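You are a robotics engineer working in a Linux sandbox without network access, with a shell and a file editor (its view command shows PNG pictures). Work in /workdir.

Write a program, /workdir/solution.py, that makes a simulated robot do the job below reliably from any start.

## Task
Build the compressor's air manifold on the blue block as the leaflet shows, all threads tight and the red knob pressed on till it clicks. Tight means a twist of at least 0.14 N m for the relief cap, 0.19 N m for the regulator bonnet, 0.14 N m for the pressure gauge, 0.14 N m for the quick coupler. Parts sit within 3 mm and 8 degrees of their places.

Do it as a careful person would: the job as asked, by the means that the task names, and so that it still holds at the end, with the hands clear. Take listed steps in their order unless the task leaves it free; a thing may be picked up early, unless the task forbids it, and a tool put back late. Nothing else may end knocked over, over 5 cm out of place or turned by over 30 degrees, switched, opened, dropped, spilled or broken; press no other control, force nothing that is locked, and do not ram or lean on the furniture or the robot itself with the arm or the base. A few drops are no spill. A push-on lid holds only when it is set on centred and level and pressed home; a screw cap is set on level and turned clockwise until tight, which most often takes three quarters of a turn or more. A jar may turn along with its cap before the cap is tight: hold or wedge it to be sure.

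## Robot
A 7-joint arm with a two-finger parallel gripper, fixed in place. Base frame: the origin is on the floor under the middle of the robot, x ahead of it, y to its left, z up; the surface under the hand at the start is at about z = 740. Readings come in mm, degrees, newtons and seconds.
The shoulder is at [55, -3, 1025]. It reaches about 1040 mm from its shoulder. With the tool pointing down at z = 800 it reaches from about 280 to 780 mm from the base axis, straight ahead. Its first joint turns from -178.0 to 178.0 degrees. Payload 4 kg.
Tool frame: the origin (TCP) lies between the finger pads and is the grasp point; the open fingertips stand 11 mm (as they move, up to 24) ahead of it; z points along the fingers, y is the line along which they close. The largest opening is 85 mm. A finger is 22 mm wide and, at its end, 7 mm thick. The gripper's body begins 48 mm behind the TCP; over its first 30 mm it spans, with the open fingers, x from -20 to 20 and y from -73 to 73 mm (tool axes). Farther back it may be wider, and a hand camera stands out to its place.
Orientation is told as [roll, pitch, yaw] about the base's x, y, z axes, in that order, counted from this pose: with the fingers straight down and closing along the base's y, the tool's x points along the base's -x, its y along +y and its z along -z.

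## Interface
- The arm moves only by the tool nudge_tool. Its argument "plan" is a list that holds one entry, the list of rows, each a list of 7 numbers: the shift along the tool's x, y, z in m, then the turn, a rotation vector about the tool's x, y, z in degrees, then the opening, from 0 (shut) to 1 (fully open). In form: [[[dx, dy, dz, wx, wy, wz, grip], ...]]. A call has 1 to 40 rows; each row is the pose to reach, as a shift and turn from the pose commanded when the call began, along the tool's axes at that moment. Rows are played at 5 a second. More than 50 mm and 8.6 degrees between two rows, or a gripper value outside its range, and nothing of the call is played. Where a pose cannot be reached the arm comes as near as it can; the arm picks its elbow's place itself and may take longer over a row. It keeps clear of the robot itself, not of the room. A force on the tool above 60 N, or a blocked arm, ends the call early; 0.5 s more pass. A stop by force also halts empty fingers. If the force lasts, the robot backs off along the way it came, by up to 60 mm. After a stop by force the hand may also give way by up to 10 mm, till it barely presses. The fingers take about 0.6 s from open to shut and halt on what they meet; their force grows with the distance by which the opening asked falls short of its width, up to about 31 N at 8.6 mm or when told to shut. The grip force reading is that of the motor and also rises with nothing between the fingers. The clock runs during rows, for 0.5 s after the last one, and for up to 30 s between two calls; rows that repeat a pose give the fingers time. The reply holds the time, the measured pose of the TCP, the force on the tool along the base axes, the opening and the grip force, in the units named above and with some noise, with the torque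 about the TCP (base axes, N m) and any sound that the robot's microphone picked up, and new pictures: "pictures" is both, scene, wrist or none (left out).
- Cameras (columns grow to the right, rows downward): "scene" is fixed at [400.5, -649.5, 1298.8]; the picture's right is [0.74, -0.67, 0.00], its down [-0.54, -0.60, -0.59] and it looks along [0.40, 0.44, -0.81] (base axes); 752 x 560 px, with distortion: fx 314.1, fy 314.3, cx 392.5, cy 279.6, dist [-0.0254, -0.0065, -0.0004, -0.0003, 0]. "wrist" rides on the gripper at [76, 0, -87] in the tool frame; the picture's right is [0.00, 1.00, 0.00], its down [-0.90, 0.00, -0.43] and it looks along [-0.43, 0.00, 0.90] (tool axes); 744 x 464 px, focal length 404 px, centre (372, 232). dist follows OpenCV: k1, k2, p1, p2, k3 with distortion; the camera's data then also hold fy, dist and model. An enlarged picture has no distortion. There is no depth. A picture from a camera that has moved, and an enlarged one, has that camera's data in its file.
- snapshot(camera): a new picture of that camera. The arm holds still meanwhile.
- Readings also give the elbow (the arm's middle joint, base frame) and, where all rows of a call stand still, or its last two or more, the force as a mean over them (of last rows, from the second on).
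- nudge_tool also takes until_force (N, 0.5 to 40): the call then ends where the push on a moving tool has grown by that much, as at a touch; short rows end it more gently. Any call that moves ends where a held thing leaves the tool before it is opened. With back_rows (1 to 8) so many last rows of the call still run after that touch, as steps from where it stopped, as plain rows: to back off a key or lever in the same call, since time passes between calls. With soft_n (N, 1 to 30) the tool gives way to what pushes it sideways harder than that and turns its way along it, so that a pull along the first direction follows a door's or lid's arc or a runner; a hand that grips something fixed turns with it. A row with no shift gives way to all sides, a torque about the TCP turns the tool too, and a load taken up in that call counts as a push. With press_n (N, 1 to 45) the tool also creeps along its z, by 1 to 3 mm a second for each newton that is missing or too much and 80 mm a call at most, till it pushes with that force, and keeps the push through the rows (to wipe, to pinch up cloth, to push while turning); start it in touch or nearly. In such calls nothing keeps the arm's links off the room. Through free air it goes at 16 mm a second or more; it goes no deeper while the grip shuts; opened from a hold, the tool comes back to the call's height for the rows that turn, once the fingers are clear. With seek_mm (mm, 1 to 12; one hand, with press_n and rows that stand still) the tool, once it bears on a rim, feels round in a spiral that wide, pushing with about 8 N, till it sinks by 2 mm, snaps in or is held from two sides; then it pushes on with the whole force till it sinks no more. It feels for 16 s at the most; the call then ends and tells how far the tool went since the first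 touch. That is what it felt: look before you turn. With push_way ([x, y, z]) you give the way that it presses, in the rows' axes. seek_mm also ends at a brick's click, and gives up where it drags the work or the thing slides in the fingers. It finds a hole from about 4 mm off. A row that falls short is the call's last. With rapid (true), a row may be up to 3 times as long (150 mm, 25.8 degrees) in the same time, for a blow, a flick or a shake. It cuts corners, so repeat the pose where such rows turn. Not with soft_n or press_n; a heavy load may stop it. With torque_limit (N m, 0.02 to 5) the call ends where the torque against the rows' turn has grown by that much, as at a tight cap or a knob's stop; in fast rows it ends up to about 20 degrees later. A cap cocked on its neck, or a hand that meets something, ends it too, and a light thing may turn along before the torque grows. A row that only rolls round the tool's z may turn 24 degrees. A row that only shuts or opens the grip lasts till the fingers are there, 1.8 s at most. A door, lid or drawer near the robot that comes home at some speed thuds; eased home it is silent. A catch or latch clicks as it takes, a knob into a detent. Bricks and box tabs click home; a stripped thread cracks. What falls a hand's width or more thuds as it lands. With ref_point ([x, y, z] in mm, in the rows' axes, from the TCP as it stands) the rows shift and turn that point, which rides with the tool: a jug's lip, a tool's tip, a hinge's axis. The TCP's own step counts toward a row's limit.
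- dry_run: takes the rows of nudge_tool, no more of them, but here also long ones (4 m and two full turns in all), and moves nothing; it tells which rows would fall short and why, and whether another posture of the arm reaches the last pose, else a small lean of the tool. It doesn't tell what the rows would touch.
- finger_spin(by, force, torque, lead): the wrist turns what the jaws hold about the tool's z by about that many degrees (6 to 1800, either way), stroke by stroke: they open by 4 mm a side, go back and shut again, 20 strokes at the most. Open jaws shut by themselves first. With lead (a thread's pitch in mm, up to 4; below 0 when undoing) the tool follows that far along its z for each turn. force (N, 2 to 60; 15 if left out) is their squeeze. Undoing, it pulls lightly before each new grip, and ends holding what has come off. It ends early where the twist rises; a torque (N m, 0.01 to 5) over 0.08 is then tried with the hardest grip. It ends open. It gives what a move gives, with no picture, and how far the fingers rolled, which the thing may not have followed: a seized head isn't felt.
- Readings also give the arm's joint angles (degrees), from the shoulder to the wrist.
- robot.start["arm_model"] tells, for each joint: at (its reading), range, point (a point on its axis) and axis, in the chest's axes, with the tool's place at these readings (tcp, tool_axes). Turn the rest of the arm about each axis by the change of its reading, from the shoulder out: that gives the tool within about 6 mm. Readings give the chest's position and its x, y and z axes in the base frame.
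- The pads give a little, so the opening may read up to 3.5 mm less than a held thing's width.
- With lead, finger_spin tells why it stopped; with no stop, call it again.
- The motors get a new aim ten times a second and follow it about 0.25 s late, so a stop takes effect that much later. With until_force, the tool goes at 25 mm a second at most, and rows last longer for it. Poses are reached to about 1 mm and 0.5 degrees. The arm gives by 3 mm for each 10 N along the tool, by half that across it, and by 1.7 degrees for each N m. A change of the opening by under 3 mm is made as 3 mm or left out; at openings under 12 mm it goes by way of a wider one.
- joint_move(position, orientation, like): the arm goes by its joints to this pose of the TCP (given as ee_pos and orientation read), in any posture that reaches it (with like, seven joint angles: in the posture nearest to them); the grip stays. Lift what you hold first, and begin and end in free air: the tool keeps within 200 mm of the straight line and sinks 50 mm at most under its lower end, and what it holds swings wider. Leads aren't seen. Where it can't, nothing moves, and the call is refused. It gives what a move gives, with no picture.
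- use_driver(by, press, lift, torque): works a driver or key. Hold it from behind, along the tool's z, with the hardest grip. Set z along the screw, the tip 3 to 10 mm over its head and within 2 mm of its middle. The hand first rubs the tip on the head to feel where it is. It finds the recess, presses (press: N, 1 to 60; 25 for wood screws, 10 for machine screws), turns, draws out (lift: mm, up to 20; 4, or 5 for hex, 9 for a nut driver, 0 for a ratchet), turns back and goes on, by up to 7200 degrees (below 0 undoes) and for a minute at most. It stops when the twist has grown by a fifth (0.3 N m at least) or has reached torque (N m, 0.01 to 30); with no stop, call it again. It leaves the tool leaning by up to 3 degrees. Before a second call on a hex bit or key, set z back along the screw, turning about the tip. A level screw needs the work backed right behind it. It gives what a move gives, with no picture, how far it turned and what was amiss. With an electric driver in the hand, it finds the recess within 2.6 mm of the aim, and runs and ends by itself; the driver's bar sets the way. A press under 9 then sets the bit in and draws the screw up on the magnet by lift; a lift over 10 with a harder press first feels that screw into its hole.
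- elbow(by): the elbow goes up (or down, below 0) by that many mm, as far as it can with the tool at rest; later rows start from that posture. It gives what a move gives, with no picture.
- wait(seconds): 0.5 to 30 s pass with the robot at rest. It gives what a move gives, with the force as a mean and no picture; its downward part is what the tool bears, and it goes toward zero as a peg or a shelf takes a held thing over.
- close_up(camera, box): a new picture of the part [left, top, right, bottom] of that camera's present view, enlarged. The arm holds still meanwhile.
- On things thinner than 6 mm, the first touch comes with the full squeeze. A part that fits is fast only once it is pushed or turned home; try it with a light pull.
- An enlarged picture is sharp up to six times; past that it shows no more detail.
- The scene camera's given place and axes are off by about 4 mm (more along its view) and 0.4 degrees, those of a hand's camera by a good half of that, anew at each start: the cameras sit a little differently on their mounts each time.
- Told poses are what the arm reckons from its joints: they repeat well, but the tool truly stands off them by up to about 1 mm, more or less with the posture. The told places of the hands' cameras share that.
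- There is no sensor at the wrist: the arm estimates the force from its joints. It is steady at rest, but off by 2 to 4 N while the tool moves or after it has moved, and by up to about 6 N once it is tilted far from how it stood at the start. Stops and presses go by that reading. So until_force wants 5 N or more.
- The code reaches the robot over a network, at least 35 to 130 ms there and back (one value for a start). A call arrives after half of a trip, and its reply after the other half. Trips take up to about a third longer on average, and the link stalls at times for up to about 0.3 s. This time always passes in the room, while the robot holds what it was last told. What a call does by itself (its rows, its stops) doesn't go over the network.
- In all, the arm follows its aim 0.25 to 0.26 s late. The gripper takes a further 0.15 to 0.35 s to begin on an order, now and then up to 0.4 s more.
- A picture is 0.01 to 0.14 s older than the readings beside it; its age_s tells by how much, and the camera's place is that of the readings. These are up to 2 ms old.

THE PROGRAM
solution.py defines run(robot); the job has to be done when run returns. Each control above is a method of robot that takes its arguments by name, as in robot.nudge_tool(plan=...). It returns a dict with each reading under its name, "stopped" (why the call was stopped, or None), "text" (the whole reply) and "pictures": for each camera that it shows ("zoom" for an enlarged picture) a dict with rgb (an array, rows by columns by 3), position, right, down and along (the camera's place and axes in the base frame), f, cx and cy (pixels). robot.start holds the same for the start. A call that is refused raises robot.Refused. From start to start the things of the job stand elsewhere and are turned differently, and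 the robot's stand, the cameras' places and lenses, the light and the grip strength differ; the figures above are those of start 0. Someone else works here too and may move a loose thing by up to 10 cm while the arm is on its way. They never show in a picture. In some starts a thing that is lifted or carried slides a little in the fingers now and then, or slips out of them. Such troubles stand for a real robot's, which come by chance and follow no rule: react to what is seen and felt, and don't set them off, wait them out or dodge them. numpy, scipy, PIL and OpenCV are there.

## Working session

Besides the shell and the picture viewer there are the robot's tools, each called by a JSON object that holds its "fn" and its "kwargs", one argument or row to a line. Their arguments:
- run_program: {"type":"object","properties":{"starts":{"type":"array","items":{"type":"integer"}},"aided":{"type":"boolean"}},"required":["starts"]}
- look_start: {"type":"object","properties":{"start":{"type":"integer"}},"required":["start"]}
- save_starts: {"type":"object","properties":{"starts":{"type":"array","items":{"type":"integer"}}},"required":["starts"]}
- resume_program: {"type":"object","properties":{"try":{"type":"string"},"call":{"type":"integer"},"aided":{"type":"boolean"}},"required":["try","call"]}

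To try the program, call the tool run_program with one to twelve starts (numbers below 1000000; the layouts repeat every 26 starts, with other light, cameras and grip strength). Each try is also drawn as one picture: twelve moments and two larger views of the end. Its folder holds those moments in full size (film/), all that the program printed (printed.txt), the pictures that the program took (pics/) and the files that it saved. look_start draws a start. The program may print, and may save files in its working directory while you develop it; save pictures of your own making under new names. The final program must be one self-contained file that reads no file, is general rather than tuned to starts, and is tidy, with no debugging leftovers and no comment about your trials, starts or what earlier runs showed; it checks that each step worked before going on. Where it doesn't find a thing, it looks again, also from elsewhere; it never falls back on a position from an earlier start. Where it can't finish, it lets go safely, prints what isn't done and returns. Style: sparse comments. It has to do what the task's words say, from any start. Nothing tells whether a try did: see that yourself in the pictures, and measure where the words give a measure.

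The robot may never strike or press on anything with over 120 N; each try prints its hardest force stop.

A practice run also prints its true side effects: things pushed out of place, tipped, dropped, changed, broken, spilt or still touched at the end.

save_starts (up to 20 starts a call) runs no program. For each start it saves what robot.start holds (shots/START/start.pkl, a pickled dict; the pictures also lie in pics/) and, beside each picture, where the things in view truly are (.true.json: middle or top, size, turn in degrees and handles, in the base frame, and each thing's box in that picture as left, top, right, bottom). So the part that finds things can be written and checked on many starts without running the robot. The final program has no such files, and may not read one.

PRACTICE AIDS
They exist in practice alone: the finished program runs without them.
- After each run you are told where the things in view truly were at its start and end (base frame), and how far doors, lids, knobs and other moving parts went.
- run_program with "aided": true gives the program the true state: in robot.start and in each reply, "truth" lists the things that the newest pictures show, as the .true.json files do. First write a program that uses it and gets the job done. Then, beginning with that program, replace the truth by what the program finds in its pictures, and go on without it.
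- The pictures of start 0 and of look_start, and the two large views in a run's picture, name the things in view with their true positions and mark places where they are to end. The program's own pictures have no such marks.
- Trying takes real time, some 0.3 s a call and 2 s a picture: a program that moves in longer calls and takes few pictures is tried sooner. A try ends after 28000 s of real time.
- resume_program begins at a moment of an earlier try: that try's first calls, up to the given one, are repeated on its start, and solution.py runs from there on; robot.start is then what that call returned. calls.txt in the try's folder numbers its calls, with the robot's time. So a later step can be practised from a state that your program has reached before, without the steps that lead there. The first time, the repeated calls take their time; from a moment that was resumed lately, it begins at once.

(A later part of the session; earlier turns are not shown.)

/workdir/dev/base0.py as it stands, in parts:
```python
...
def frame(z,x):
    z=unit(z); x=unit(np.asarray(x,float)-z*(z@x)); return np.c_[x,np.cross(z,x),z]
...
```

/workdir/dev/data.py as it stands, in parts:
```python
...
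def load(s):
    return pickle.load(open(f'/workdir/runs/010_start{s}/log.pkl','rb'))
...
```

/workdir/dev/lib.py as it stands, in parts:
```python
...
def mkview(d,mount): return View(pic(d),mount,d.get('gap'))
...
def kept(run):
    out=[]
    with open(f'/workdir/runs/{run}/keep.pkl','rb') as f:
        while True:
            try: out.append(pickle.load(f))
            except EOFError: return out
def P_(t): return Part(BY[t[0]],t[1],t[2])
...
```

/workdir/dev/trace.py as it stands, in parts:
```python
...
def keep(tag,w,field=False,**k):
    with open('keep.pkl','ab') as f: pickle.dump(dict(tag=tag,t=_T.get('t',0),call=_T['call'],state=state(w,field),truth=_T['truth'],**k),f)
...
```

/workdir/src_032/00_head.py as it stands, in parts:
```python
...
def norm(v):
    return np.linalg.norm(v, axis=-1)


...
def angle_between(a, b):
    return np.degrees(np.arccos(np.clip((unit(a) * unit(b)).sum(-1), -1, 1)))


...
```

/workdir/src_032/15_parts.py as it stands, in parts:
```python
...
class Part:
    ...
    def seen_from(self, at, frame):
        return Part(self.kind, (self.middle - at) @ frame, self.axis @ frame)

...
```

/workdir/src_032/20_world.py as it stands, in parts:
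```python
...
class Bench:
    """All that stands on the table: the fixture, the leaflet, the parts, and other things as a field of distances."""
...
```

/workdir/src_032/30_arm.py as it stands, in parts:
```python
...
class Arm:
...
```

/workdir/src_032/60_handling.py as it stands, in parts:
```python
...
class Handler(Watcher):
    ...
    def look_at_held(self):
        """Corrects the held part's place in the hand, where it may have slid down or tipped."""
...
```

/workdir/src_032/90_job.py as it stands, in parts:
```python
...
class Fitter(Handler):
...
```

```bash
cd /workdir && cat dev/data.py | head -30; ls dev; cat dev/par.sh; nproc; sed -n '/^def judge/,/^def /p;/^def refine/,/^def /p;/^def recognise/,/^def /p' src/20_world.py; sed -n '/^class View/,/^class Block/p' src/10_view.py
```

```text
import pickle, numpy as np, cv2
STARTS=[0,1,2,3,4,5,6,7,8,9,11,12]
def pic(d):
    p=dict(d); p['rgb']=cv2.imdecode(np.frombuffer(d['png'],np.uint8),cv2.IMREAD_COLOR); return p
def load(s):
    return pickle.load(open(f'/workdir/runs/010_start{s}/log.pkl','rb'))
def sheet(ims,cols,name,scale=1.0):
    ims=[cv2.resize(i,None,fx=scale,fy=scale,interpolation=cv2.INTER_AREA) if scale!=1 else i for i in ims]
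    H=max(i.shape[0] for i in ims);W=max(i.shape[1] for i in ims)
    ims=[np.pad(i,((0,H-i.shape[0]+2),(0,W-i.shape[1]+2),(0,0))) for i in ims]
    while len(ims)%cols: ims.append(np.zeros_like(ims[0]))
    cv2.imwrite('/workdir/pics/'+name,np.vstack([np.hstack(ims[i:i+cols]) for i in range(0,len(ims),cols)])[...,::-1])
base0.py
cal.py
cal0.npy
calib.py
collect.py
data.py
ed.py
exp1.py
exp2.py
exp3.py
inject.py
lib.py
lint.py
m1.py
m2.py
m3.py
m4.py
mc_022_start30.pkl
mc_022_start53.pkl
meas.py
mont.py
par.sh
poses.pkl
rep.sh
simbase.pkl
t_18.py
t_54.py
t_abs.py
t_agree.py
t_block.py
t_bon.py
t_cal.py
t_cal2.py
t_coil.py
t_coil2.py
t_coil3.py
t_coil4.py
t_col.py
t_dbg.py
t_fail.py
t_find.py
t_fit0.py
t_held.py
t_ins.py
t_inset.py
t_inv.py
t_inv2.py
t_inv3.py
t_knob.py
t_lab.py
t_leaf.py
t_map.py
t_mc.py
t_ov.py
t_pin.py
t_pin2.py
t_pin3.py
t_plan.py
t_prof.py
t_rack.py
t_room.py
t_route.py
t_sim.py
t_sim1.py
t_sim2.py
t_sim3.py
t_slip.py
t_spring.py
t_stock.py
t_survey.py
t_tab.py
t_yaw.py
trace.py
v_block.py
v_fail.py
v_hand.py
v_kept.py
v_one.py
v_port.py
v_rec.py
v_slid.py
v_spring.py
v_stock.py
#!/bin/bash
# par.sh script args... : splits the args over two processes
s=$1; shift; a=("$@"); h=$(( (${#a[@]}+1)/2 ))
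export OMP_NUM_THREADS=1 OPENBLAS_NUM_THREADS=1
python3 $s "${a[@]:0:h}" > /tmp/p1.txt 2>&1 & python3 $s "${a[@]:h}" > /tmp/p2.txt 2>&1; wait; cat /tmp/p1.txt /tmp/p2.txt
2
def judge(part, shifts, views, colours):
    """How well the colours bear out the part at each shift: the share of its outline, and the area."""
    step = max(1.1, part.reach / 11)
    line = np.arange(-np.ceil(part.reach / step) - 3, np.ceil(part.reach / step) + 3.5) * step
    merit, seen, areas = 0.0, 0.0, []
    for view, colour in zip(views, colours):
        centres = view.project(part.middle + shifts)
        if not (abs(centres - [view.width / 2, view.height / 2]) < [view.width / 2, view.height / 2]).all(1).any():
            continue
        points = part.middle + lattice(line, line) @ frame_along(part.middle - view.at)[:, :2].T
        entry = part.pierce(view.at, points)
        material = np.where(entry.min(1) < np.inf, part.kind.colours[entry.argmin(1)], 0)
        used = cv2.dilate((material > 0).astype(np.uint8).reshape(len(line), -1), np.ones((3, 3), np.uint8), iterations=2).ravel() > 0
        pixels = np.rint(centres[:, None] + view.project(points[used]) - view.project(part.middle)).astype(int)
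        pixels = pixels[..., 1].clip(0, view.height - 1), pixels[..., 0].clip(0, view.width - 1)
        found = colour[pixels]
        if part.kind is SMALL_SPRING:
            found = np.where(view.striped(part.middle)[pixels], STRIPED[found], found)
        merit = merit + MERIT[material[used], found].sum(1)
        seen = seen + (found[:, material[used] > 0] != KNOWN).sum(1)
        areas.append((material > 0).sum())
    if not areas:
        return np.zeros(len(shifts)), np.zeros(len(shifts))
    share = merit / np.maximum(seen, 0.8 * np.mean(areas))
    return share, share * np.mean(areas) * step ** 2


def favour(part, bench):
def refine(part, bench, views, own=None, reaches=(3, 2, 1.5, 1, 0.7)):
    """Fits a resting part to the edges; own is its entry on the bench."""
    turn = 8 if 30 < part.tilt < 150 else 0.01
    return fit_part(part, views, reaches, (3, 3, 0.05, 0.05, 0.05, turn),
                    hidden=lambda eye, points: bench.hidden(eye, points, [own]))


def socket_down(part, views):
def recognise(part, bench, views):
    """The part's pose from closer views."""
    colours = [bench.unexplained(view, [part]) for view in views]
    spots = part.middle + lattice(span(-15, 15, 1.5), span(-15, 15, 1.5), (0,))
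    guesses = [guess for _, guess in candidates(part.kind, spots, bench, views, colours)[:6]]
    return best_fit([part] + guesses, bench, views, colours, part)


def add_parts(kinds, spots, bench, views, mistakes=()):
class View:
    """A picture with its camera; mount is the hand camera's error (shift and turn in its own axes)."""

    def __init__(self, picture, mount=np.zeros(6), gap=None):
        self.f, self.cx, self.cy = picture['f'], picture['cx'], picture['cy']
        self.rgb = np.ascontiguousarray(picture['rgb'][..., :3])
        if picture.get('dist') is not None:
            lens = np.array([[self.f, 0, self.cx], [0, picture.get('fy', self.f), self.cy], [0, 0, 1]])
            self.rgb = cv2.undistort(self.rgb, lens, np.array(picture['dist'], float))
        self.height, self.width = self.rgb.shape[:2]
        self.told_at = np.array(picture['position'], float)
        axes = np.column_stack([picture['right'], picture['down'], picture['along']])
        self.told_axes = Rotation.from_matrix(axes).as_matrix()
        self.set_mount(mount)
        self.tone = cv2.GaussianBlur(self.rgb.astype(np.float32), (0, 0), 0.8)
        self.free, self.stripes = np.ones((self.height, self.width), bool), {}
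        if gap is not None:
            self.mask_fingers(gap)

    def set_mount(self, mount):
        self.at = self.told_at + self.told_axes @ mount[:3]
        self.axes = self.told_axes @ rotation(mount[3:])

    def mask_fingers(self, gap):
        along = unit(CAMERA_ALONG)
        tool = self.told_axes @ np.array([Y, np.cross(along, Y), along])
        tcp = self.told_at - tool @ CAMERA_AT
        mask = np.zeros((self.height, self.width), np.uint8)
        for link in finger_links(gap, grow=0.4):
            self.cover(mask, tcp + link @ tool.T)
        self.free = mask == 0

    def project(self, points):
        local = (points - self.at) @ self.axes
        return local[..., :2] / np.maximum(local[..., 2:], 1.0) * self.f + [self.cx, self.cy]

    def scale(self, point):
        return self.f / np.maximum((point - self.at) @ self.axes[:, 2], 1.0)

    def on_level(self, pixels, z):
        flat = (np.asarray(pixels, float) - [self.cx, self.cy]) / self.f
        rays = np.concatenate([flat, np.ones_like(flat[..., :1])], -1) @ self.axes.T
        return self.at + rays * ((z - self.at[2]) / np.minimum(rays[..., 2:], -1e-3))

    def lookup(self, pixels):
        """Rows, columns and whether the pixels are in sight."""
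        u, v = np.rint(pixels[..., 0]).astype(int), np.rint(pixels[..., 1]).astype(int)
        inside = (u >= 1) & (u < self.width - 1) & (v >= 1) & (v < self.height - 1)
        u, v = np.clip(u, 0, self.width - 1), np.clip(v, 0, self.height - 1)
        return v, u, inside & self.free[v, u]

    def shades(self):
        """Redness, blueness and lightness on a logarithmic scale."""
        logs = np.log(self.tone + 6)
        return np.dstack([logs[..., 0] - logs[..., 1], logs[..., 2] - logs[..., 1], logs.max(-1)])

    def colours(self, table):
        """Each pixel's material, judged against the table's shade."""
        shades = self.shades()
        like_table = self.free & (abs(shades[..., :2] - table[:2]).max(-1) < 0.06)
        if like_table.mean() > 0.1:
            table = np.median(shades[like_table][::7], 0)
        red, blue, light = cv2.split(shades - table)
        tests = [(~self.free, KNOWN), ((red > 0.45) & (blue > -0.22), RED),
                 ((red > 0.03) & (blue < -0.12 - 0.85 * red), BRASS), ((blue > 0.15) & (red < -0.05), BLUE),
                 (light < -1.45, BLACK), (red - blue > 0.21, WOOD), (self.tone[..., 0] > 245, WHITE), (red + blue < 0.1, TABLE),
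                 (light < -0.5, BLACK), (light > 0.3, WHITE)]
        return np.select(*zip(*tests), STEEL).astype(np.uint8)

    def striped(self, point):
        """Where the picture has stripes as fine as the small spring's coils at this point."""
        size = int(max(7, 5.5 * self.scale(point))) | 1
        if size not in self.stripes:
            light = np.log(cv2.GaussianBlur(self.rgb.mean(-1, dtype=np.float32), (0, 0), max(0.5, size / 40)) + 6)
            wide, narrow = (cv2.getStructuringElement(cv2.MORPH_ELLIPSE, (int(k) | 1,) * 2) for k in (size, 0.7 * size))
            ripple = cv2.morphologyEx(light, cv2.MORPH_CLOSE, wide) - cv2.morphologyEx(light, cv2.MORPH_OPEN, wide)
            rough = ripple > np.interp(size, (7, 25), (0.09, 0.22))
            self.stripes[size] = cv2.morphologyEx(rough.astype(np.uint8), cv2.MORPH_OPEN, narrow) > 0
        return self.stripes[size]

    def cover(self, mask, points, value=1):
        """Fills the outline of a convex cloud of points."""
        points = points[(points - self.at) @ self.axes[:, 2] > 20]
        if len(points) > 2:
            cv2.fillConvexPoly(mask, cv2.convexHull(self.project(points).round().astype(np.int32)), value)

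    def find_edges(self, points, tangents, reach):
        """The strongest edge near each model point: its offset in mm, its strength and the offset's gradient."""
        pixels = self.project(points)
        along = unit(self.project(points + 0.05 * tangents) - pixels)
        normal = np.column_stack([-along[:, 1], along[:, 0]])
        scale = self.scale(points)
        reach = max(reach * np.median(scale), 1.5)
        steps = np.arange(-np.ceil(reach) - 2, np.ceil(reach) + 2.1, 0.5)
        line = pixels[:, None] + normal[:, None] * steps[:, None]
        profile = 0
        for side in (-1.5, 0.0, 1.5):
            at = (line + side * along[:, None]).astype(np.float32)
            profile = profile + cv2.remap(self.tone, at[..., 0], at[..., 1], cv2.INTER_LINEAR) / 3
        change = profile[:, 2:] - profile[:, :-2]
        grey = change.mean(-1, keepdims=True)
        slope = np.sqrt(grey[..., 0] ** 2 + 3 * ((change - grey) ** 2).sum(-1))
        slope = slope * self.lookup(line[:, 1:-1])[2]
        left, mid, right = slope[:, :-2], slope[:, 1:-1], slope[:, 2:]
        steps = steps[2:-2]
        merit = np.sqrt(mid) * np.exp(-0.5 * (steps / reach) ** 2) * (mid >= left) * (mid > right) * (left * right > 0)
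        rows, best = np.arange(len(points)), merit.argmax(1)
        a, b, c = left[rows, best], mid[rows, best], right[rows, best]
        offset = steps[best] + 0.25 * (a - c) / np.minimum(a - 2 * b + c, -1e-6)
        found = (merit[rows, best] > 0) & self.lookup(pixels)[2]
        flat = (pixels - [self.cx, self.cy]) / self.f
        gradient = np.column_stack([normal, -(normal * flat).sum(1)]) @ self.axes.T
        return np.where(found, offset / scale, 0.0), b * found, gradient


def table_shade(views):
    """The commonest shade in the views."""
    shades = np.vstack([view.shades()[view.free][::11] for view in views])
    shade = np.median(shades, 0)
    for _ in range(5):
        shade = np.median(shades[abs(shades[:, :2] - shade[:2]).max(1) < 0.06], 0)
    return shade


def circle(centre, radius, count=48):
    angles = np.arange(count) * 360.0 / count
    return centre + radius * heading(angles), heading(angles + 90)


def robust_solve(jacobian, offset, weight, reach, prior, pull):
    """Reweighted least squares step with a Gaussian prior."""
    step = np.zeros(jacobian.shape[1])
    for _ in range(5):
        w = weight / (1 + ((offset - jacobian @ step) / (0.4 * reach)) ** 2) ** 2
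        step = np.linalg.solve((jacobian * w[:, None]).T @ jacobian + prior, (jacobian.T * w) @ offset + prior @ pull)
    return step


# ---------------------------------------------------------------- the block

class Block:
```

```bash
cd /workdir && cat > dev/t_tip.py <<'E'
from lib import *
import os
# all logged in-hand looks: what the present code decides, beside the truth where there is one
out=[]
for run in sys.argv[1:]:
    if not os.path.exists(f'/workdir/runs/{run}/keep.pkl'): continue
    K=kept(run)
    for i,k in enumerate(K):
        if k['tag']!='held' or 'part' not in k: continue
        S=k['state']; w=Fitter.__new__(Fitter); a=w.arm=Arm.__new__(Arm)
        for n in ('at','frame','gap','mount'): setattr(a,n,S[n])
        w.bench=Bench.__new__(Bench); w.bench.shade=S['shade']
        part=P_(k['part']); w.held=part.seen_from(a.at,a.frame)
        v=mkview(k['view'],a.mount); a.look=lambda *x:v
        rec={}
        w.note=lambda tag,**kw: rec.update(kw)
        w.look_at_held()
        c=[t for t in (k['truth'] or []) if t['name']==part.kind.name]
        t=min(c,key=lambda t:norm(t['centre']-part.middle)) if c else None
        out.append(dict(run=run,i=i,kind=part.kind.name,lean=angle_between(a.frame[:,2],-Z),tilt=part.tilt,tip=angle_between(rec['tipped'].axis,part.axis),scores=rec['scores'],true=t,
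            terr=None if t is None else (np.array(t['centre'])-part.middle)@a.frame, serr=None if t is None else (np.array(t['centre'])-rec['seen'].middle)@a.frame))
pickle.dump(out,open(f'/tmp/tip_{sys.argv[1]}.pkl','wb'))
E
cd dev; rm -f /tmp/tip_*.pkl; time ./par.sh t_tip.py $(ls ../runs | grep -E '^(020|022|023|025|026|031)_')
python3 - <<'E'
import pickle,glob,numpy as np
R=sum((pickle.load(open(f,'rb')) for f in glob.glob('/tmp/tip_*.pkl')),[])
print(len(R), sum(r['true'] is not None for r in R))
np.set_printoptions(precision=1,suppress=True)
for r in R:
    tt=None if r['true'] is None else r['true']['tilt']
    flagged=r['tip']>4 and r['scores'][1]>r['scores'][0]+.3
    if flagged or (tt is not None and r['tilt']<20 and abs(tt-r['tilt'])>3.5):
        print(r['run'],r['i'],r['kind'],'lean %.0f tilt %.0f tip %.1f'%(r['lean'],r['tilt'],r['tip']),'sc %.2f %.2f'%r['scores'],'FLAG' if flagged else '','true',tt,r['terr'],r['serr'])
E
```

```text
1321 910
025_start20 76 valve pin lean 1 tilt 90 tip 10.2 sc 1.20 1.64 FLAG true None None None
025_start20 95 large spring lean 0 tilt 0 tip 10.0 sc 1.23 1.65 FLAG true None None None
025_start21 33 valve pin lean 0 tilt 90 tip 9.6 sc 1.00 1.40 FLAG true None None None
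025_start22 36 valve pin lean 60 tilt 0 tip 10.3 sc 0.71 1.11 FLAG true None None None
025_start45 24 relief cap lean 0 tilt 0 tip 11.9 sc 1.18 1.58 FLAG true None None None
025_start96 60 regulator bonnet lean 52 tilt 0 tip 4.5 sc 0.61 0.91 FLAG true None None None
026_start2 109 quick coupler lean 60 tilt 0 tip 1.5 sc 1.11 1.33  true 4 [ 1.3 -0.4  1.2] [ 1.1 -0.1  0.8]
026_start3 4 relief poppet lean 1 tilt 0 tip 10.6 sc 0.70 1.02 FLAG true 5 [ 2.5 -0.1  2.1] [2.9 0.3 2.2]
026_start3 6 relief poppet lean 0 tilt 0 tip 10.7 sc 0.75 0.80  true 5 [1.8 0.4 1.7] [1.8 0.8 1.7]
026_start3 8 relief poppet lean 0 tilt 0 tip 10.5 sc 0.83 0.97  true 5 [1.7 1.2 1.7] [1.7 1.3 1.7]
026_start4 31 small spring lean 0 tilt 0 tip 11.0 sc 1.27 1.68 FLAG true 0 [-3.5 -0.3  1.5] [-2.7 -0.4  1.6]
026_start4 66 valve pin lean 60 tilt 0 tip 10.2 sc 0.76 1.13 FLAG true 11 [ 2. -0.  2.] [-0.5 -1.   0.8]
026_start4 134 pressure gauge lean 38 tilt 0 tip 10.0 sc 1.64 1.66  true 4 [-0.  -0.5  2.4] [-0.8 -1.6  1.7]
026_start45 4 relief poppet lean 0 tilt 0 tip 0.9 sc 1.27 1.23  true 5 [0.6 0.7 1.1] [0.6 0.2 1.1]
026_start45 6 relief poppet lean 0 tilt 0 tip 0.2 sc 1.37 1.38  true 5 [ 0.7 -0.8  1.5] [ 0.7 -0.9  1.5]
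026_start45 8 relief poppet lean 0 tilt 0 tip 0.1 sc 1.32 1.33  true 4 [ 0.7 -0.8  1.2] [ 0.7 -1.1  1.2]
026_start7 71 large spring lean 52 tilt 0 tip 0.4 sc 1.52 1.51  true 179 [ 1.  -0.7  0.1] [ 1.  -0.4  0.1]
026_start7 75 large spring lean 0 tilt 0 tip 0.0 sc 1.47 1.49  true 179 [ 1.   0.1 -0.1] [ 1.   0.1 -0.1]
026_start7 153 pressure gauge lean 37 tilt 0 tip 11.2 sc 0.46 0.87 FLAG true 13 [-2.7  0.5  3.8] [-1.8  0.7  3.9]
026_start96 72 large spring lean 53 tilt 0 tip 0.4 sc 1.46 1.54  true 179 [-1.4 -0.1  2.6] [-0.8  0.   1.3]
026_start96 76 large spring lean 1 tilt 0 tip 2.9 sc 1.39 1.54  true 179 [-0.5 -0.1  1.4] [-0.5  0.1  1.4]
026_start96 132 quick coupler lean 53 tilt 0 tip 2.4 sc 0.89 1.10  true 4 [-0.5 -0.5  4.7] [-1.4 -0.5  3.5]
031_start15 39 valve pin lean 60 tilt 0 tip 7.8 sc 0.81 1.08  true 7 [ 0.2 -0.3  1.1] [ 0.2 -0.8  1.1]
031_start16 85 quick coupler lean 53 tilt 0 tip 1.5 sc 1.15 1.29  true 4 [0.8 0.7 1.9] [0.8 0.3 1.9]
031_start45 45 large spring lean 8 tilt 0 tip 10.3 sc 1.23 1.34  true 7 [1.  0.1 1. ] [ 1.  -0.2  1. ]
031_start45 47 large spring lean 8 tilt 0 tip 8.8 sc 1.44 1.33  true 7 [ 0.4 -0.1  1.2] [ 0.4 -0.2  1.2]
031_start57 39 large spring lean 0 tilt 0 tip 9.7 sc 1.03 1.43 FLAG true 0 [ 0.7 -0.2  1.1] [ 1.4 -0.3  0.7]
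020_start28 7 relief poppet lean 0 tilt 0 tip 0.3 sc 1.29 1.28  true 4 [ 0.3 -0.6  1.1] [ 0.3 -0.4  1.1]
020_start32 90 quick coupler lean 53 tilt 0 tip 0.5 sc 1.18 1.21  true 4 [ 1.8 -0.2  2.7] [0.9 0.1 1.6]
020_start37 21 relief poppet lean 1 tilt 0 tip 1.4 sc 1.29 1.39  true 7 [ 0.6  0.1 -0.6] [ 0.6  0.4 -0.6]
020_start37 23 relief poppet lean 0 tilt 0 tip 9.5 sc 1.40 1.50  true 8 [ 0.7 -0.4  0.5] [ 0.7 -0.6  0.5]
020_start37 25 relief poppet lean 1 tilt 0 tip 9.1 sc 1.38 1.48  true 7 [ 0.9  0.1 -0.3] [ 0.9 -0.  -0.3]
020_start37 27 relief poppet lean 1 tilt 0 tip 9.7 sc 1.41 1.44  true 7 [ 1.  -0.2 -0.2] [ 1.  -0.2 -0.2]
020_start37 30 relief poppet lean 0 tilt 0 tip 9.3 sc 1.39 1.58  true 11 [ 0.9 -0.3 -0. ] [ 0.9 -0.2 -1.1]
020_start9 4 relief poppet lean 0 tilt 0 tip 0.3 sc 1.40 1.35  true 5 [ 0.6 -0.4  1.5] [ 0.6 -0.2  1.5]
022_start33 95 quick coupler lean 53 tilt 0 tip 7.6 sc 0.50 0.90 FLAG true 0 [-1.  -0.3  3.1] [-1.6 -0.2  3.4]
022_start37 102 quick coupler lean 53 tilt 0 tip 0.8 sc 1.23 1.24  true 4 [ 2.7 -0.5  0.5] [ 2.7 -0.7  0.5]
022_start52 14 relief poppet lean 45 tilt 0 tip 10.1 sc 1.38 1.37  true 6 [ 0.  -0.1  0.9] [ 0.  -0.3  0.9]
022_start58 100 quick coupler lean 53 tilt 0 tip 1.5 sc 1.22 1.44  true 4 [ 0.7 -1.2  1.2] [ 0.6 -1.4  1. ]
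real	4m50.599s
user	8m35.710s
sys	0m5.812s
```

```bash
cd /workdir && sed -n '1,200p' src/20_world.py
```

```text
# ---------------------------------------------------------------- the bench

class Solid:
    """A convex body."""

    def __init__(self, corners):
        self.corners, self.middle = corners, corners.mean(0)
        self.reach = norm(corners - self.middle).max()
        self.planes = np.unique(ConvexHull(corners).equations.round(4), axis=0)

    def distance(self, points):
        return (points @ self.planes[:, :3].T + self.planes[:, 3]).max(-1)

    def hides(self, eye, points):
        start, end = (p @ self.planes[:, :3].T + self.planes[:, 3] + 0.3 for p in (eye, points))
        cross = start / np.where(abs(start - end) < 1e-9, 1e-9, start - end)
        enter = np.where(start > end, cross, 0).max(1).clip(0)
        leave = np.where(start <= end, cross, 1).min(1).clip(max=1)
        return enter < leave

    def clouds(self, grow=0.0):
        corners = self.corners + grow * np.sign(self.corners - self.middle)
        share = span(0, 1, 0.1)[:, None, None, None]
        return [(corners * share + corners[:, None] * (1 - share)).reshape(-1, 3)]


# The fixture, measured from the middle of the block's top: spans of boxes, then feet, heights and radii of studs.
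RACKS = [((67.5, 317.5), (-140, -100), (-36, -12)), ((-297.5, -77.5), (-140, -100), (-36, -12))]
FITTINGS = [((80, 105), (-46, 46), (-36, -32)), ((-115, -90), (-46, 46), (-36, -32)), ((152, 176), (-8, 8), (-26, -10))]
PEGS = [((102.5, -120, -12), 8, 6.5), ((227.5, -120, -12), 13, 3.5)]
STUDS = [((PORTS['regulator'][0], 0, 0), RIM_HEIGHT, 21.8), ((PORTS['relief'][0], 0, 0), RIM_HEIGHT, 9.8)]
STUDS += [((x, -120, -12), 0.5, 4.2) for x in (75.5, 309.5, -85.5, -289.5)]
LEAFLET = np.array([(x, y, z) for x in (-210, 210) for y, z in ((0, 0), (-135, 266), (-193, 0))], float)
FIELD_LOW, FIELD_HIGH, CELL = np.array([-720, -540, -BLOCK_HEIGHT]), np.array([720, 530, 400]), 8.0


def find_leaflet(block, views, colours):
    """The wedge whose white front, with the bare table round it, agrees best with the pictures."""
    front = span(-200, 200, 20)[:, None] * X
    sides = [np.array([x, -135 * k, 266 * k]) for x in (-205, 205) for k in span(0.02, 0.3, 0.04)]
    paper = np.vstack([front + [0, -2.5, 5], sides])
    bare = np.vstack([front + Y * 4, lattice((-215, 215), span(-10, 4, 2), (0,))])
    best = np.array([0.0, -220.0, 0.0])
    for steps in ((span(-140, 140, 10), span(-70, 70, 5), span(-12, 12, 2)),
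                  (span(-10, 10, 2), span(-6, 6, 1), span(-2, 2, 0.4))):
        tries = best + lattice(*steps)
        turns = np.stack([heading(tries[:, 2]), heading(tries[:, 2] + 90), np.tile(Z, (len(tries), 1))], 1)
        feet = tries * [1, 1, 0] - Z * BLOCK_HEIGHT
        score = 0
        for points, wanted in ((paper, (WHITE, STEEL)), (bare, (TABLE,))):
            points = block.place(feet[:, None] + points @ turns)
            votes, counts = 0, 0
            for view, colour in zip(views, colours):
                rows, columns, seen = view.lookup(view.project(points))
                votes, counts = votes + seen * np.isin(colour[rows, columns], wanted), counts + seen
            score = score + (votes / np.maximum(counts, 1)).mean(1) / 2
        index = np.argmax(score > score.max() - 1e-9)
        best = tries[score > score.max() - 0.01].mean(0)
    if score[index] > 0.7:
        return Solid(block.place(best * [1, 1, 0] - Z * BLOCK_HEIGHT + LEAFLET @ rotation(Z * best[2]).T))


class Bench:
    """All that stands on the table: the fixture, the leaflet, the parts, and other things as a field of distances."""

    def __init__(self, block, views):
        self.shade = table_shade(views)
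        self.loose, self.fitted, self.field = [], [], None
        self.set_block(block)
        colours = [view.colours(self.shade) for view in views]
        self.leaflet = find_leaflet(block, views, colours)
        self.views, self.known = views, [np.isin(colour, (TABLE, KNOWN)).astype(np.uint8) for colour in colours]

    def set_block(self, block):
        self.block, self.table = block, block.table
        body = [(-half, half) for half in BLOCK_HALF] + [(-BLOCK_HEIGHT, 0)]
        self.body, *boxes = (Solid(block.place(lattice(*box))) for box in [body] + RACKS + FITTINGS)
        self.racks, self.fittings = boxes[:len(RACKS)], boxes[len(RACKS):]
        studs = [Part.standing(Kind('stud', [(height, radius, STEEL)]), block.place(foot)) for foot, height, radius in PEGS + STUDS]
        self.pegs = studs[:len(PEGS)]
        self.fittings += studs[len(PEGS):]

    def things(self, skip=()):
        things = [self.body, self.leaflet] + self.racks + self.pegs + self.fittings + self.loose + self.fitted
        return [thing for thing in things if thing is not None and not any(thing is other for other in skip)]

    def level(self, spots):
        """Height of the surface under the spots."""
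        level = np.full(spots.shape[:-1], self.table)
        for box in self.racks + [self.body]:
            level[box.distance(spots * [1, 1, 0] + Z * (self.table + 10)) < 0] = box.corners[:, 2].max()
        return level

    def sunk(self, points):
        """Whether any point of each set lies inside the block or a rack."""
        return np.any([box.distance(points).min(-1) < 0 for box in self.racks + [self.body]], 0)

    def to_others(self, points):
        if self.field is None:
            return np.full(len(points), np.inf)
        cells = (self.block.local(points) - FIELD_LOW) / CELL
        return ndimage.map_coordinates(self.field, cells.T, order=1, mode='nearest')

    def room(self, points, skip=(), limit=30.0):
        """Distance from each point to the nearest thing but the table, up to a limit."""
        flat = points.reshape(-1, 3)
        room = np.minimum(limit, self.to_others(flat))
        low, high = flat.min(0), flat.max(0)
        for thing in self.things(skip):
            if norm(thing.middle - np.clip(thing.middle, low, high)) < thing.reach + limit:
                near = np.nonzero(((flat - thing.middle) ** 2).sum(1) < (thing.reach + limit) ** 2)[0]
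                room[near] = np.minimum(room[near], thing.distance(flat[near]))
        return room.reshape(points.shape[:-1])

    def hidden(self, eye, points, skip=()):
        hidden = np.zeros(len(points), bool)
        middle = points.mean(0)
        for thing in self.things(skip):
            if norm(np.cross(thing.middle - eye, unit(middle - eye))) < thing.reach + norm(points - middle).max():
                hidden |= thing.hides(eye, points)
        return hidden

    def unexplained(self, view, skip=()):
        """The view's colours, with all that is already known struck out."""
        colours = view.colours(self.shade)
        mask = np.zeros_like(colours)
        for box in self.racks + [self.body]:
            view.cover(mask, box.clouds(1.0)[0])
        top = np.zeros_like(colours)
        for box in self.racks:
            view.cover(top, box.corners[box.corners[:, 2] > box.middle[2]])
        colours[(mask > top) & np.isin(colours, (BLACK, TABLE))] = KNOWN
        plain = [self.body] + self.racks + self.pegs
        for thing in self.things(list(skip) + plain):
            for cloud in thing.clouds(1.0):
                view.cover(colours, cloud, KNOWN)
        colours[[0, -1]] = colours[:, [0, -1]] = KNOWN
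        return colours

    def map_others(self, things):
        """Adds the things to those that are known, and carves away all space through which a first view sees such or the table."""
        axes = [np.arange(low, high, CELL) for low, high in zip(FIELD_LOW, FIELD_HIGH)]
        local = lattice(*axes).reshape(*map(len, axes), 3)
        clear = []
        for view, known in zip(self.views, self.known):
            for thing in things:
                for cloud in thing.clouds(6.0):
                    view.cover(known, cloud)
            clear.append(cv2.morphologyEx(known, cv2.MORPH_CLOSE, np.ones((7, 7), np.uint8)) > 0)
        full = np.zeros(local.shape[:3], bool)
        standing = np.ones(local.shape[:2], bool)
        for level in range(full.shape[2]):
            points = self.block.place(local[:, :, level][standing])
            carved, watched = np.zeros((2, len(points)), bool)
            for view, free in zip(self.views, clear):
                rows, columns, seen = view.lookup(view.project(points))
                carved |= seen & free[rows, columns]
                watched |= seen
            if level == 0:
                near = local[:, :, 0][standing]
                carved |= (near[:, 1] > 200) & (abs(near[:, 0]) < 450) & ~watched
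            standing[standing] = ~carved
            if level == 0:
                standing = ndimage.binary_opening(standing, np.ones((2, 2), bool))
            full[:, :, level] = standing
        self.field = (ndimage.distance_transform_edt(~full) - 0.5) * CELL if full.any() else None


# ---------------------------------------------------------------- finding parts

# How well each colour in the picture (columns) bears out a material (rows); the first row is for a part's surroundings.
MERIT = np.array([[0.0, -0.5, -0.5, -0.2, -0.4, -0.3, -0.5, 0.0, 0.0, 0.0],
                  [-1.0, 1.0, -1.0, -0.3, 0.2, -0.3, 0.0, -0.1, -0.3, 0.0],
                  [-1.0, -1.0, 1.0, -0.2, -0.5, -0.7, 0.0, -0.3, -0.3, 0.0],
                  [-1.0, -0.5, -0.3, 1.0, -1.0, 0.4, 0.0, -0.5, -0.3, 0.0],
                  [-1.0, -1.0, -1.0, -0.5, 1.0, 0.6, 0.0, -0.5, -0.3, 0.0],
                  [-0.3, -0.7, -1.0, 0.2, 0.8, 1.0, 0.0, -0.2, -0.3, 0.0],
                  [-0.5, -0.7, -1.0, 0.0, 0.2, 0.3, 1.0, -0.3, -0.3, 0.0]], np.float32)
# What each colour counts as where it is striped: the wire, or what shows between the coils.
STRIPED = np.array([COIL, BRASS, RED, COIL, COIL, COIL, COIL, COIL, BLUE, KNOWN], np.uint8)
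NO_SHIFT = np.zeros((1, 3))


def lying_axis(tilt, yaw):
    return rotation(Z * yaw) @ rotation(Y * tilt) @ Z


def resting_axes(kind):
    """For each way that the kind can rest, the directions of its axis."""
    ends = [[Z]] if kind in SPRINGS else [[Z], [-Z]]
    return ends + [[lying_axis(tilt, yaw) for yaw in range(0, 360, 15)] for tilt in kind.tilts]


def judge(part, shifts, views, colours):
    """How well the colours bear out the part at each shift: the share of its outline, and the area."""
    step = max(1.1, part.reach / 11)
    line = np.arange(-np.ceil(part.reach / step) - 3, np.ceil(part.reach / step) + 3.5) * step
    merit, seen, areas = 0.0, 0.0, []
    for view, colour in zip(views, colours):
```

```bash
cd /workdir && sed -n '200,340p' src/20_world.py | grep -v '^$' | sed -n '22,140p'; cat dev/inject.py; cat src/05_hand.py | head -30; grep -n "def grip_point" -A6 src/40_plan.py;  grep -n "^def clearance" -A28 src/40_plan.py; grep -n "^def top_grasps" -A12 src/40_plan.py
```

```text
    """Short parts are likelier upright than not, springs on their rack most of all, and parts far out the least."""
    upright = part.tilt < 10 and part.kind.length < 45
    racked = upright and part.kind in SPRINGS and part.foot[2] > bench.table + 10
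    far = abs(bench.block.local(part.middle)[0]) > 410
    return 1 + 0.2 * upright + 0.8 * racked - 0.5 * far
def candidates(kind, spots, bench, views, colours):
    """The likeliest resting pose of this kind in each patch of spots that shows its colours."""
    spots = spots * [1, 1, 0] + Z * bench.level(spots)[:, None]
    merit = MERIT[kind.colours].max(0)
    wanted, telling = merit > 0.5, (merit <= 0) & (np.arange(len(merit)) != KNOWN)
    masks = []
    for view, colour in zip(views, colours):
        size = int(max(5, kind.radius * view.scale(spots.mean(0)))) | 1
        if kind is SMALL_SPRING:
            colour = np.where(view.striped(spots.mean(0)), STRIPED[colour], colour)
        masks.append(cv2.blur(wanted[colour].astype(np.float32), (size, size)) > 0.3)
    likely = np.zeros(len(spots), bool)
    for height in (kind.radius, kind.length / 2 + 4):
        votes, counts = 0, 0
        for view, colour, blobs in zip(views, colours, masks):
            rows, columns, seen = view.lookup(view.project(spots + Z * height))
            near = blobs[rows, columns]
            votes, counts = votes + seen * near, counts + seen * (telling[colour[rows, columns]] | near)
        likely |= votes > 0.55 * counts
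    spots = spots[likely]
    if not len(spots):
        return []
    found = []
    patches = np.unique(np.floor(spots / [48, 48, 5]), axis=0, return_inverse=True)[1].ravel()
    for patch in np.unique(patches):
        group = spots[patches == patch]
        first = group[len(group) // 2]
        for axes in resting_axes(kind):
            best = (0.0, None)
            for axis in axes:
                part = Part.resting(kind, first, axis)
                share, area = judge(part, group - first, views, colours)
                worth = share * area * (share > 0.2) * favour(part, bench)
                if worth.max() > best[0]:
                    worth[bench.sunk(np.vstack(part.clouds(-2.5)) + (group - first)[:, None])] = 0
                    if worth.max() > best[0]:
                        best = worth.max(), Part(kind, part.middle + group[worth.argmax()] - first, axis)
            if best[1] is not None:
                found.append(best)
    return sorted(found, key=lambda entry: -entry[0])
def refine(part, bench, views, own=None, reaches=(3, 2, 1.5, 1, 0.7)):
    """Fits a resting part to the edges; own is its entry on the bench."""
    turn = 8 if 30 < part.tilt < 150 else 0.01
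    return fit_part(part, views, reaches, (3, 3, 0.05, 0.05, 0.05, turn),
                    hidden=lambda eye, points: bench.hidden(eye, points, [own]))
def socket_down(part, views):
    """The knob, end for end if need be: its ends differ only by the dark socket in its foot."""
    frame, votes = frame_along(part.axis), 0.0
    for view in views:
        facing = part.axis @ unit(view.at - part.middle)
        end = part.at(part.kind.length * (facing > 0))
        rings = [view.lookup(view.project(end + circle(Z * 0, radius)[0] @ frame.T)) for radius in (3.5, 11)]
        inner, outer = (view.tone[rows, columns, 0] for rows, columns, _ in rings)
        if rings[1][2].all() and abs(facing) > 0.2:
            votes += abs(facing) * (-1 if (np.percentile(inner, 25) < 0.75 * np.median(outer)) == (facing > 0) else 1)
    return Part(part.kind, part.middle, part.axis * (-1 if votes < 0 else 1))
def best_fit(guesses, bench, views, colours, own=None):
    """The guess that colours and edges bear out best, its score and the share of its edges that agree."""
    fits = []
    for guess in guesses:
        part, agree = refine(refine(guess, bench, views, own, [guess.reach / 9] * 3)[0], bench, views, own)
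        # The small spring's coils give edges that fit an upright outline however it lies.
        bonus = (-0.1 if part.kind is SMALL_SPRING else 0.2) * (part.tilt < 10 and part.kind.length < 45)
        fits.append((part, judge(part, NO_SHIFT, views, colours)[0][0] + agree + bonus, agree))
    part, score, agree = max(fits, key=lambda fit: fit[1])
    if part.kind is KNOB:
        part = refine(socket_down(part, views), bench, views, own)[0]
    return part, score, agree
def recognise(part, bench, views):
    """The part's pose from closer views."""
    colours = [bench.unexplained(view, [part]) for view in views]
    spots = part.middle + lattice(span(-15, 15, 1.5), span(-15, 15, 1.5), (0,))
    guesses = [guess for _, guess in candidates(part.kind, spots, bench, views, colours)[:6]]
    return best_fit([part] + guesses, bench, views, colours, part)
def add_parts(kinds, spots, bench, views, mistakes=()):
    """Puts the wanted kinds on the bench, those that explain most of the pictures first."""
    colours = [bench.unexplained(view) for view in views]
    queue = [entry for kind in dict.fromkeys(kinds) for entry in candidates(kind, spots, bench, views, colours)
             if not any(old.kind is kind and norm(old.middle - entry[1].middle) < radius for old, radius in mistakes)]
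    wanted = list(kinds)
    while queue and wanted:
        queue.sort(key=lambda entry: entry[0])
        worth, part = queue.pop()
        if part.kind not in wanted or any(other.distance(part.core).min() < 1 for other in bench.loose):
            continue
        share, area = (value[0] for value in judge(part, NO_SHIFT, views, colours))
        if share > 0.3 and share * area * favour(part, bench) < 0.75 * worth:
            queue.append((share * area * favour(part, bench), part))
        elif share > 0.3:
            rivals = [other for other_worth, other in queue[::-1] if other.kind is part.kind
                      and other_worth > 0.6 * worth and norm(other.middle - part.middle) < part.reach]
            part = best_fit([part] + rivals[:4], bench, views, colours)[0]
            wanted.remove(part.kind)
            bench.loose.append(part)
            for view, colour in zip(views, colours):
                for cloud in part.clouds(1.5):
                    view.cover(colour, cloud, KNOWN)

_follow=Arm.follow
_I=dict(rng=None,seen=set())
def follow(self,poses,step=48.0,**o):
    w=_T['w']
    if _I['rng'] is None: _I['rng']=np.random.default_rng(int(abs(w.robot.start['pictures']['scene']['position'][0])*1000))
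    rng=_I['rng']
    if w.held is not None and len(poses)>4 and not o and w.held.kind not in _I['seen']:
        kind=w.held.kind
        if rng.random()<(1 if kind in SPRINGS else 0.35):
            _I['seen'].add(kind)
            n=int(rng.integers(2,len(poses)*0.75+1))
            _follow(self,poses[:n],step); c=w.carried().middle
            self.grip(min(85,self.gap+12)); self.play([(self.aim,self.aim_frame)]*4,[0]*4)
            log('DROP',kind.name,((c-w.bench.block.centre)@w.bench.block.axes).round(),'gap',self.gap)
            return 'dropped'
    return _follow(self,poses,step,**o)
Arm.follow=follow
# ---------------------------------------------------------------- the gripper's shape

def tip_ahead(gap):
    return 10.2 + 57.15 * (np.sqrt(1 - ((gap / 2 - 5) / 57.15) ** 2) - 0.755)


def finger_bars(gap):
    """One finger's links as bars in the tool's yz plane: both ends, half thickness, half width along x."""
    y, z = gap / 2, tip_ahead(gap)
    knuckle = np.interp(gap, (0, 43, 85), (55, 61, 62)), np.interp(gap, (0, 43, 85), (-63, -75, -87))
    return [((y + 3.5, z - 3.5), (y + 3.5, z - 34), 3.5, 11.0),
            ((y + 9.5, z - 9.5), (y + 9.5, z - 40), 3.5, 7.5),
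            ((y + 8, z - 45), (y + 25.5, z - 51), 6.5, 14.0),
            ((y + 7.5, z - 44), (13, -77), 6.0, 19.5),
            ((y + 25.5, z - 51), knuckle, 6.5, 14.0)]


def finger_links(gap, grow=0.0, step=1e3):
    """Points on each link of both fingers, in the tool frame."""
    links = []
    for start, end, thick, wide in finger_bars(gap):
        start, end = np.array([0, *start]), np.array([0, *end])
        along, length = unit(end - start), norm(end - start)
        thick, wide = thick + grow, wide + grow
        grid = lattice(span(-wide, wide, step), (-thick, thick), span(-thick, length + thick, step))
        points = start + grid @ np.array([X, np.cross(along, X), along])
        links += [points, points * [1, -1, 1]]
    return links


48:def grip_point(part):
49-    return part.at(part.kind.tips) + Z * tip_ahead(part.kind.width)
50-
51-
52-def top_grasps(part):
53-    """Poses straight along an upright part's axis."""
54-    frames = np.array([tool_frame(yaw) for yaw in range(0, 360, 10)])
7:def clearance(bench, at, frame, gap, skip=(), held=None):
8-    """The least room to spare between the hand, with what it holds, and the bench; a list of poses gives a list."""
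9-    points, need = hand_cloud(round(gap))
10-    points = np.asarray(at)[..., None, :] + points @ np.swapaxes(frame, -1, -2)
11-    spare = (np.minimum(bench.room(points, skip, 40.0), points[..., 2] - bench.table) - need).min(-1)
12-    if held is not None:
13-        points = np.asarray(at)[..., None, :] + np.vstack(held.clouds()) @ np.swapaxes(frame, -1, -2)
14-        spare = np.minimum(spare, np.minimum(bench.room(points, skip), points[..., 2] - bench.table).min(-1))
15-    return spare
16-
17-
18-class Grasp:
19-    """A pose of the tool at a part, the part's width there and how far the fingers open round it."""
20-
21-    def __init__(self, part, at, frame, width, opening):
22-        self.at, self.frame, self.width, self.opening = at, frame, width, opening
23-        self.held = part.seen_from(at, frame)
24-        tips = at + fingertip_cloud(opening) @ frame.T
25-        self.hover = max(HOVER, np.vstack(part.clouds())[:, 2].max() + 6 - tips[:, 2].min())
26-
27-    def follow(self, part):
28-        """The tool's pose for the part in a slightly different place."""
29-        before = self.held.carried_to(self.at, self.frame)
30-        frame = turn_onto(before.axis, part.axis) @ self.frame
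31-        return part.middle - frame @ self.held.middle, frame
32-
33-    def poses_for(self, target):
34-        """Poses of the tool, all round the vertical, that put the part's middle and tilt at the target's."""
35-        level = Y if abs(self.held.axis[1]) < 0.7 else X
52:def top_grasps(part):
53-    """Poses straight along an upright part's axis."""
54-    frames = np.array([tool_frame(yaw) for yaw in range(0, 360, 10)])
55-    return [(np.tile(grip_point(part), (len(frames), 1)), frames, part.kind.width, np.zeros(len(frames)))]
56-
57-
58-def side_grasps(part, tilt, shortest=17.5):
59-    """Poses with the pads on one step of the part, from which the part can be turned to the given tilt."""
60-    kind, choices = part.kind, []
61-    slants = np.arange(-180, 180, 7.5 if tilt < 45 else 15)
62-    slants = slants[abs(abs(slants) - tilt) < 63]
63-    spins = np.arange(0, 360, 15.0) if abs(part.axis[2]) > 0.8 else np.add.outer((90, 270), (0, -10, 10, -20, 20, -32, 32)).ravel()
64-    for step, (low, high, radius) in enumerate(zip(kind.bottoms, kind.tops, kind.radii)):
```

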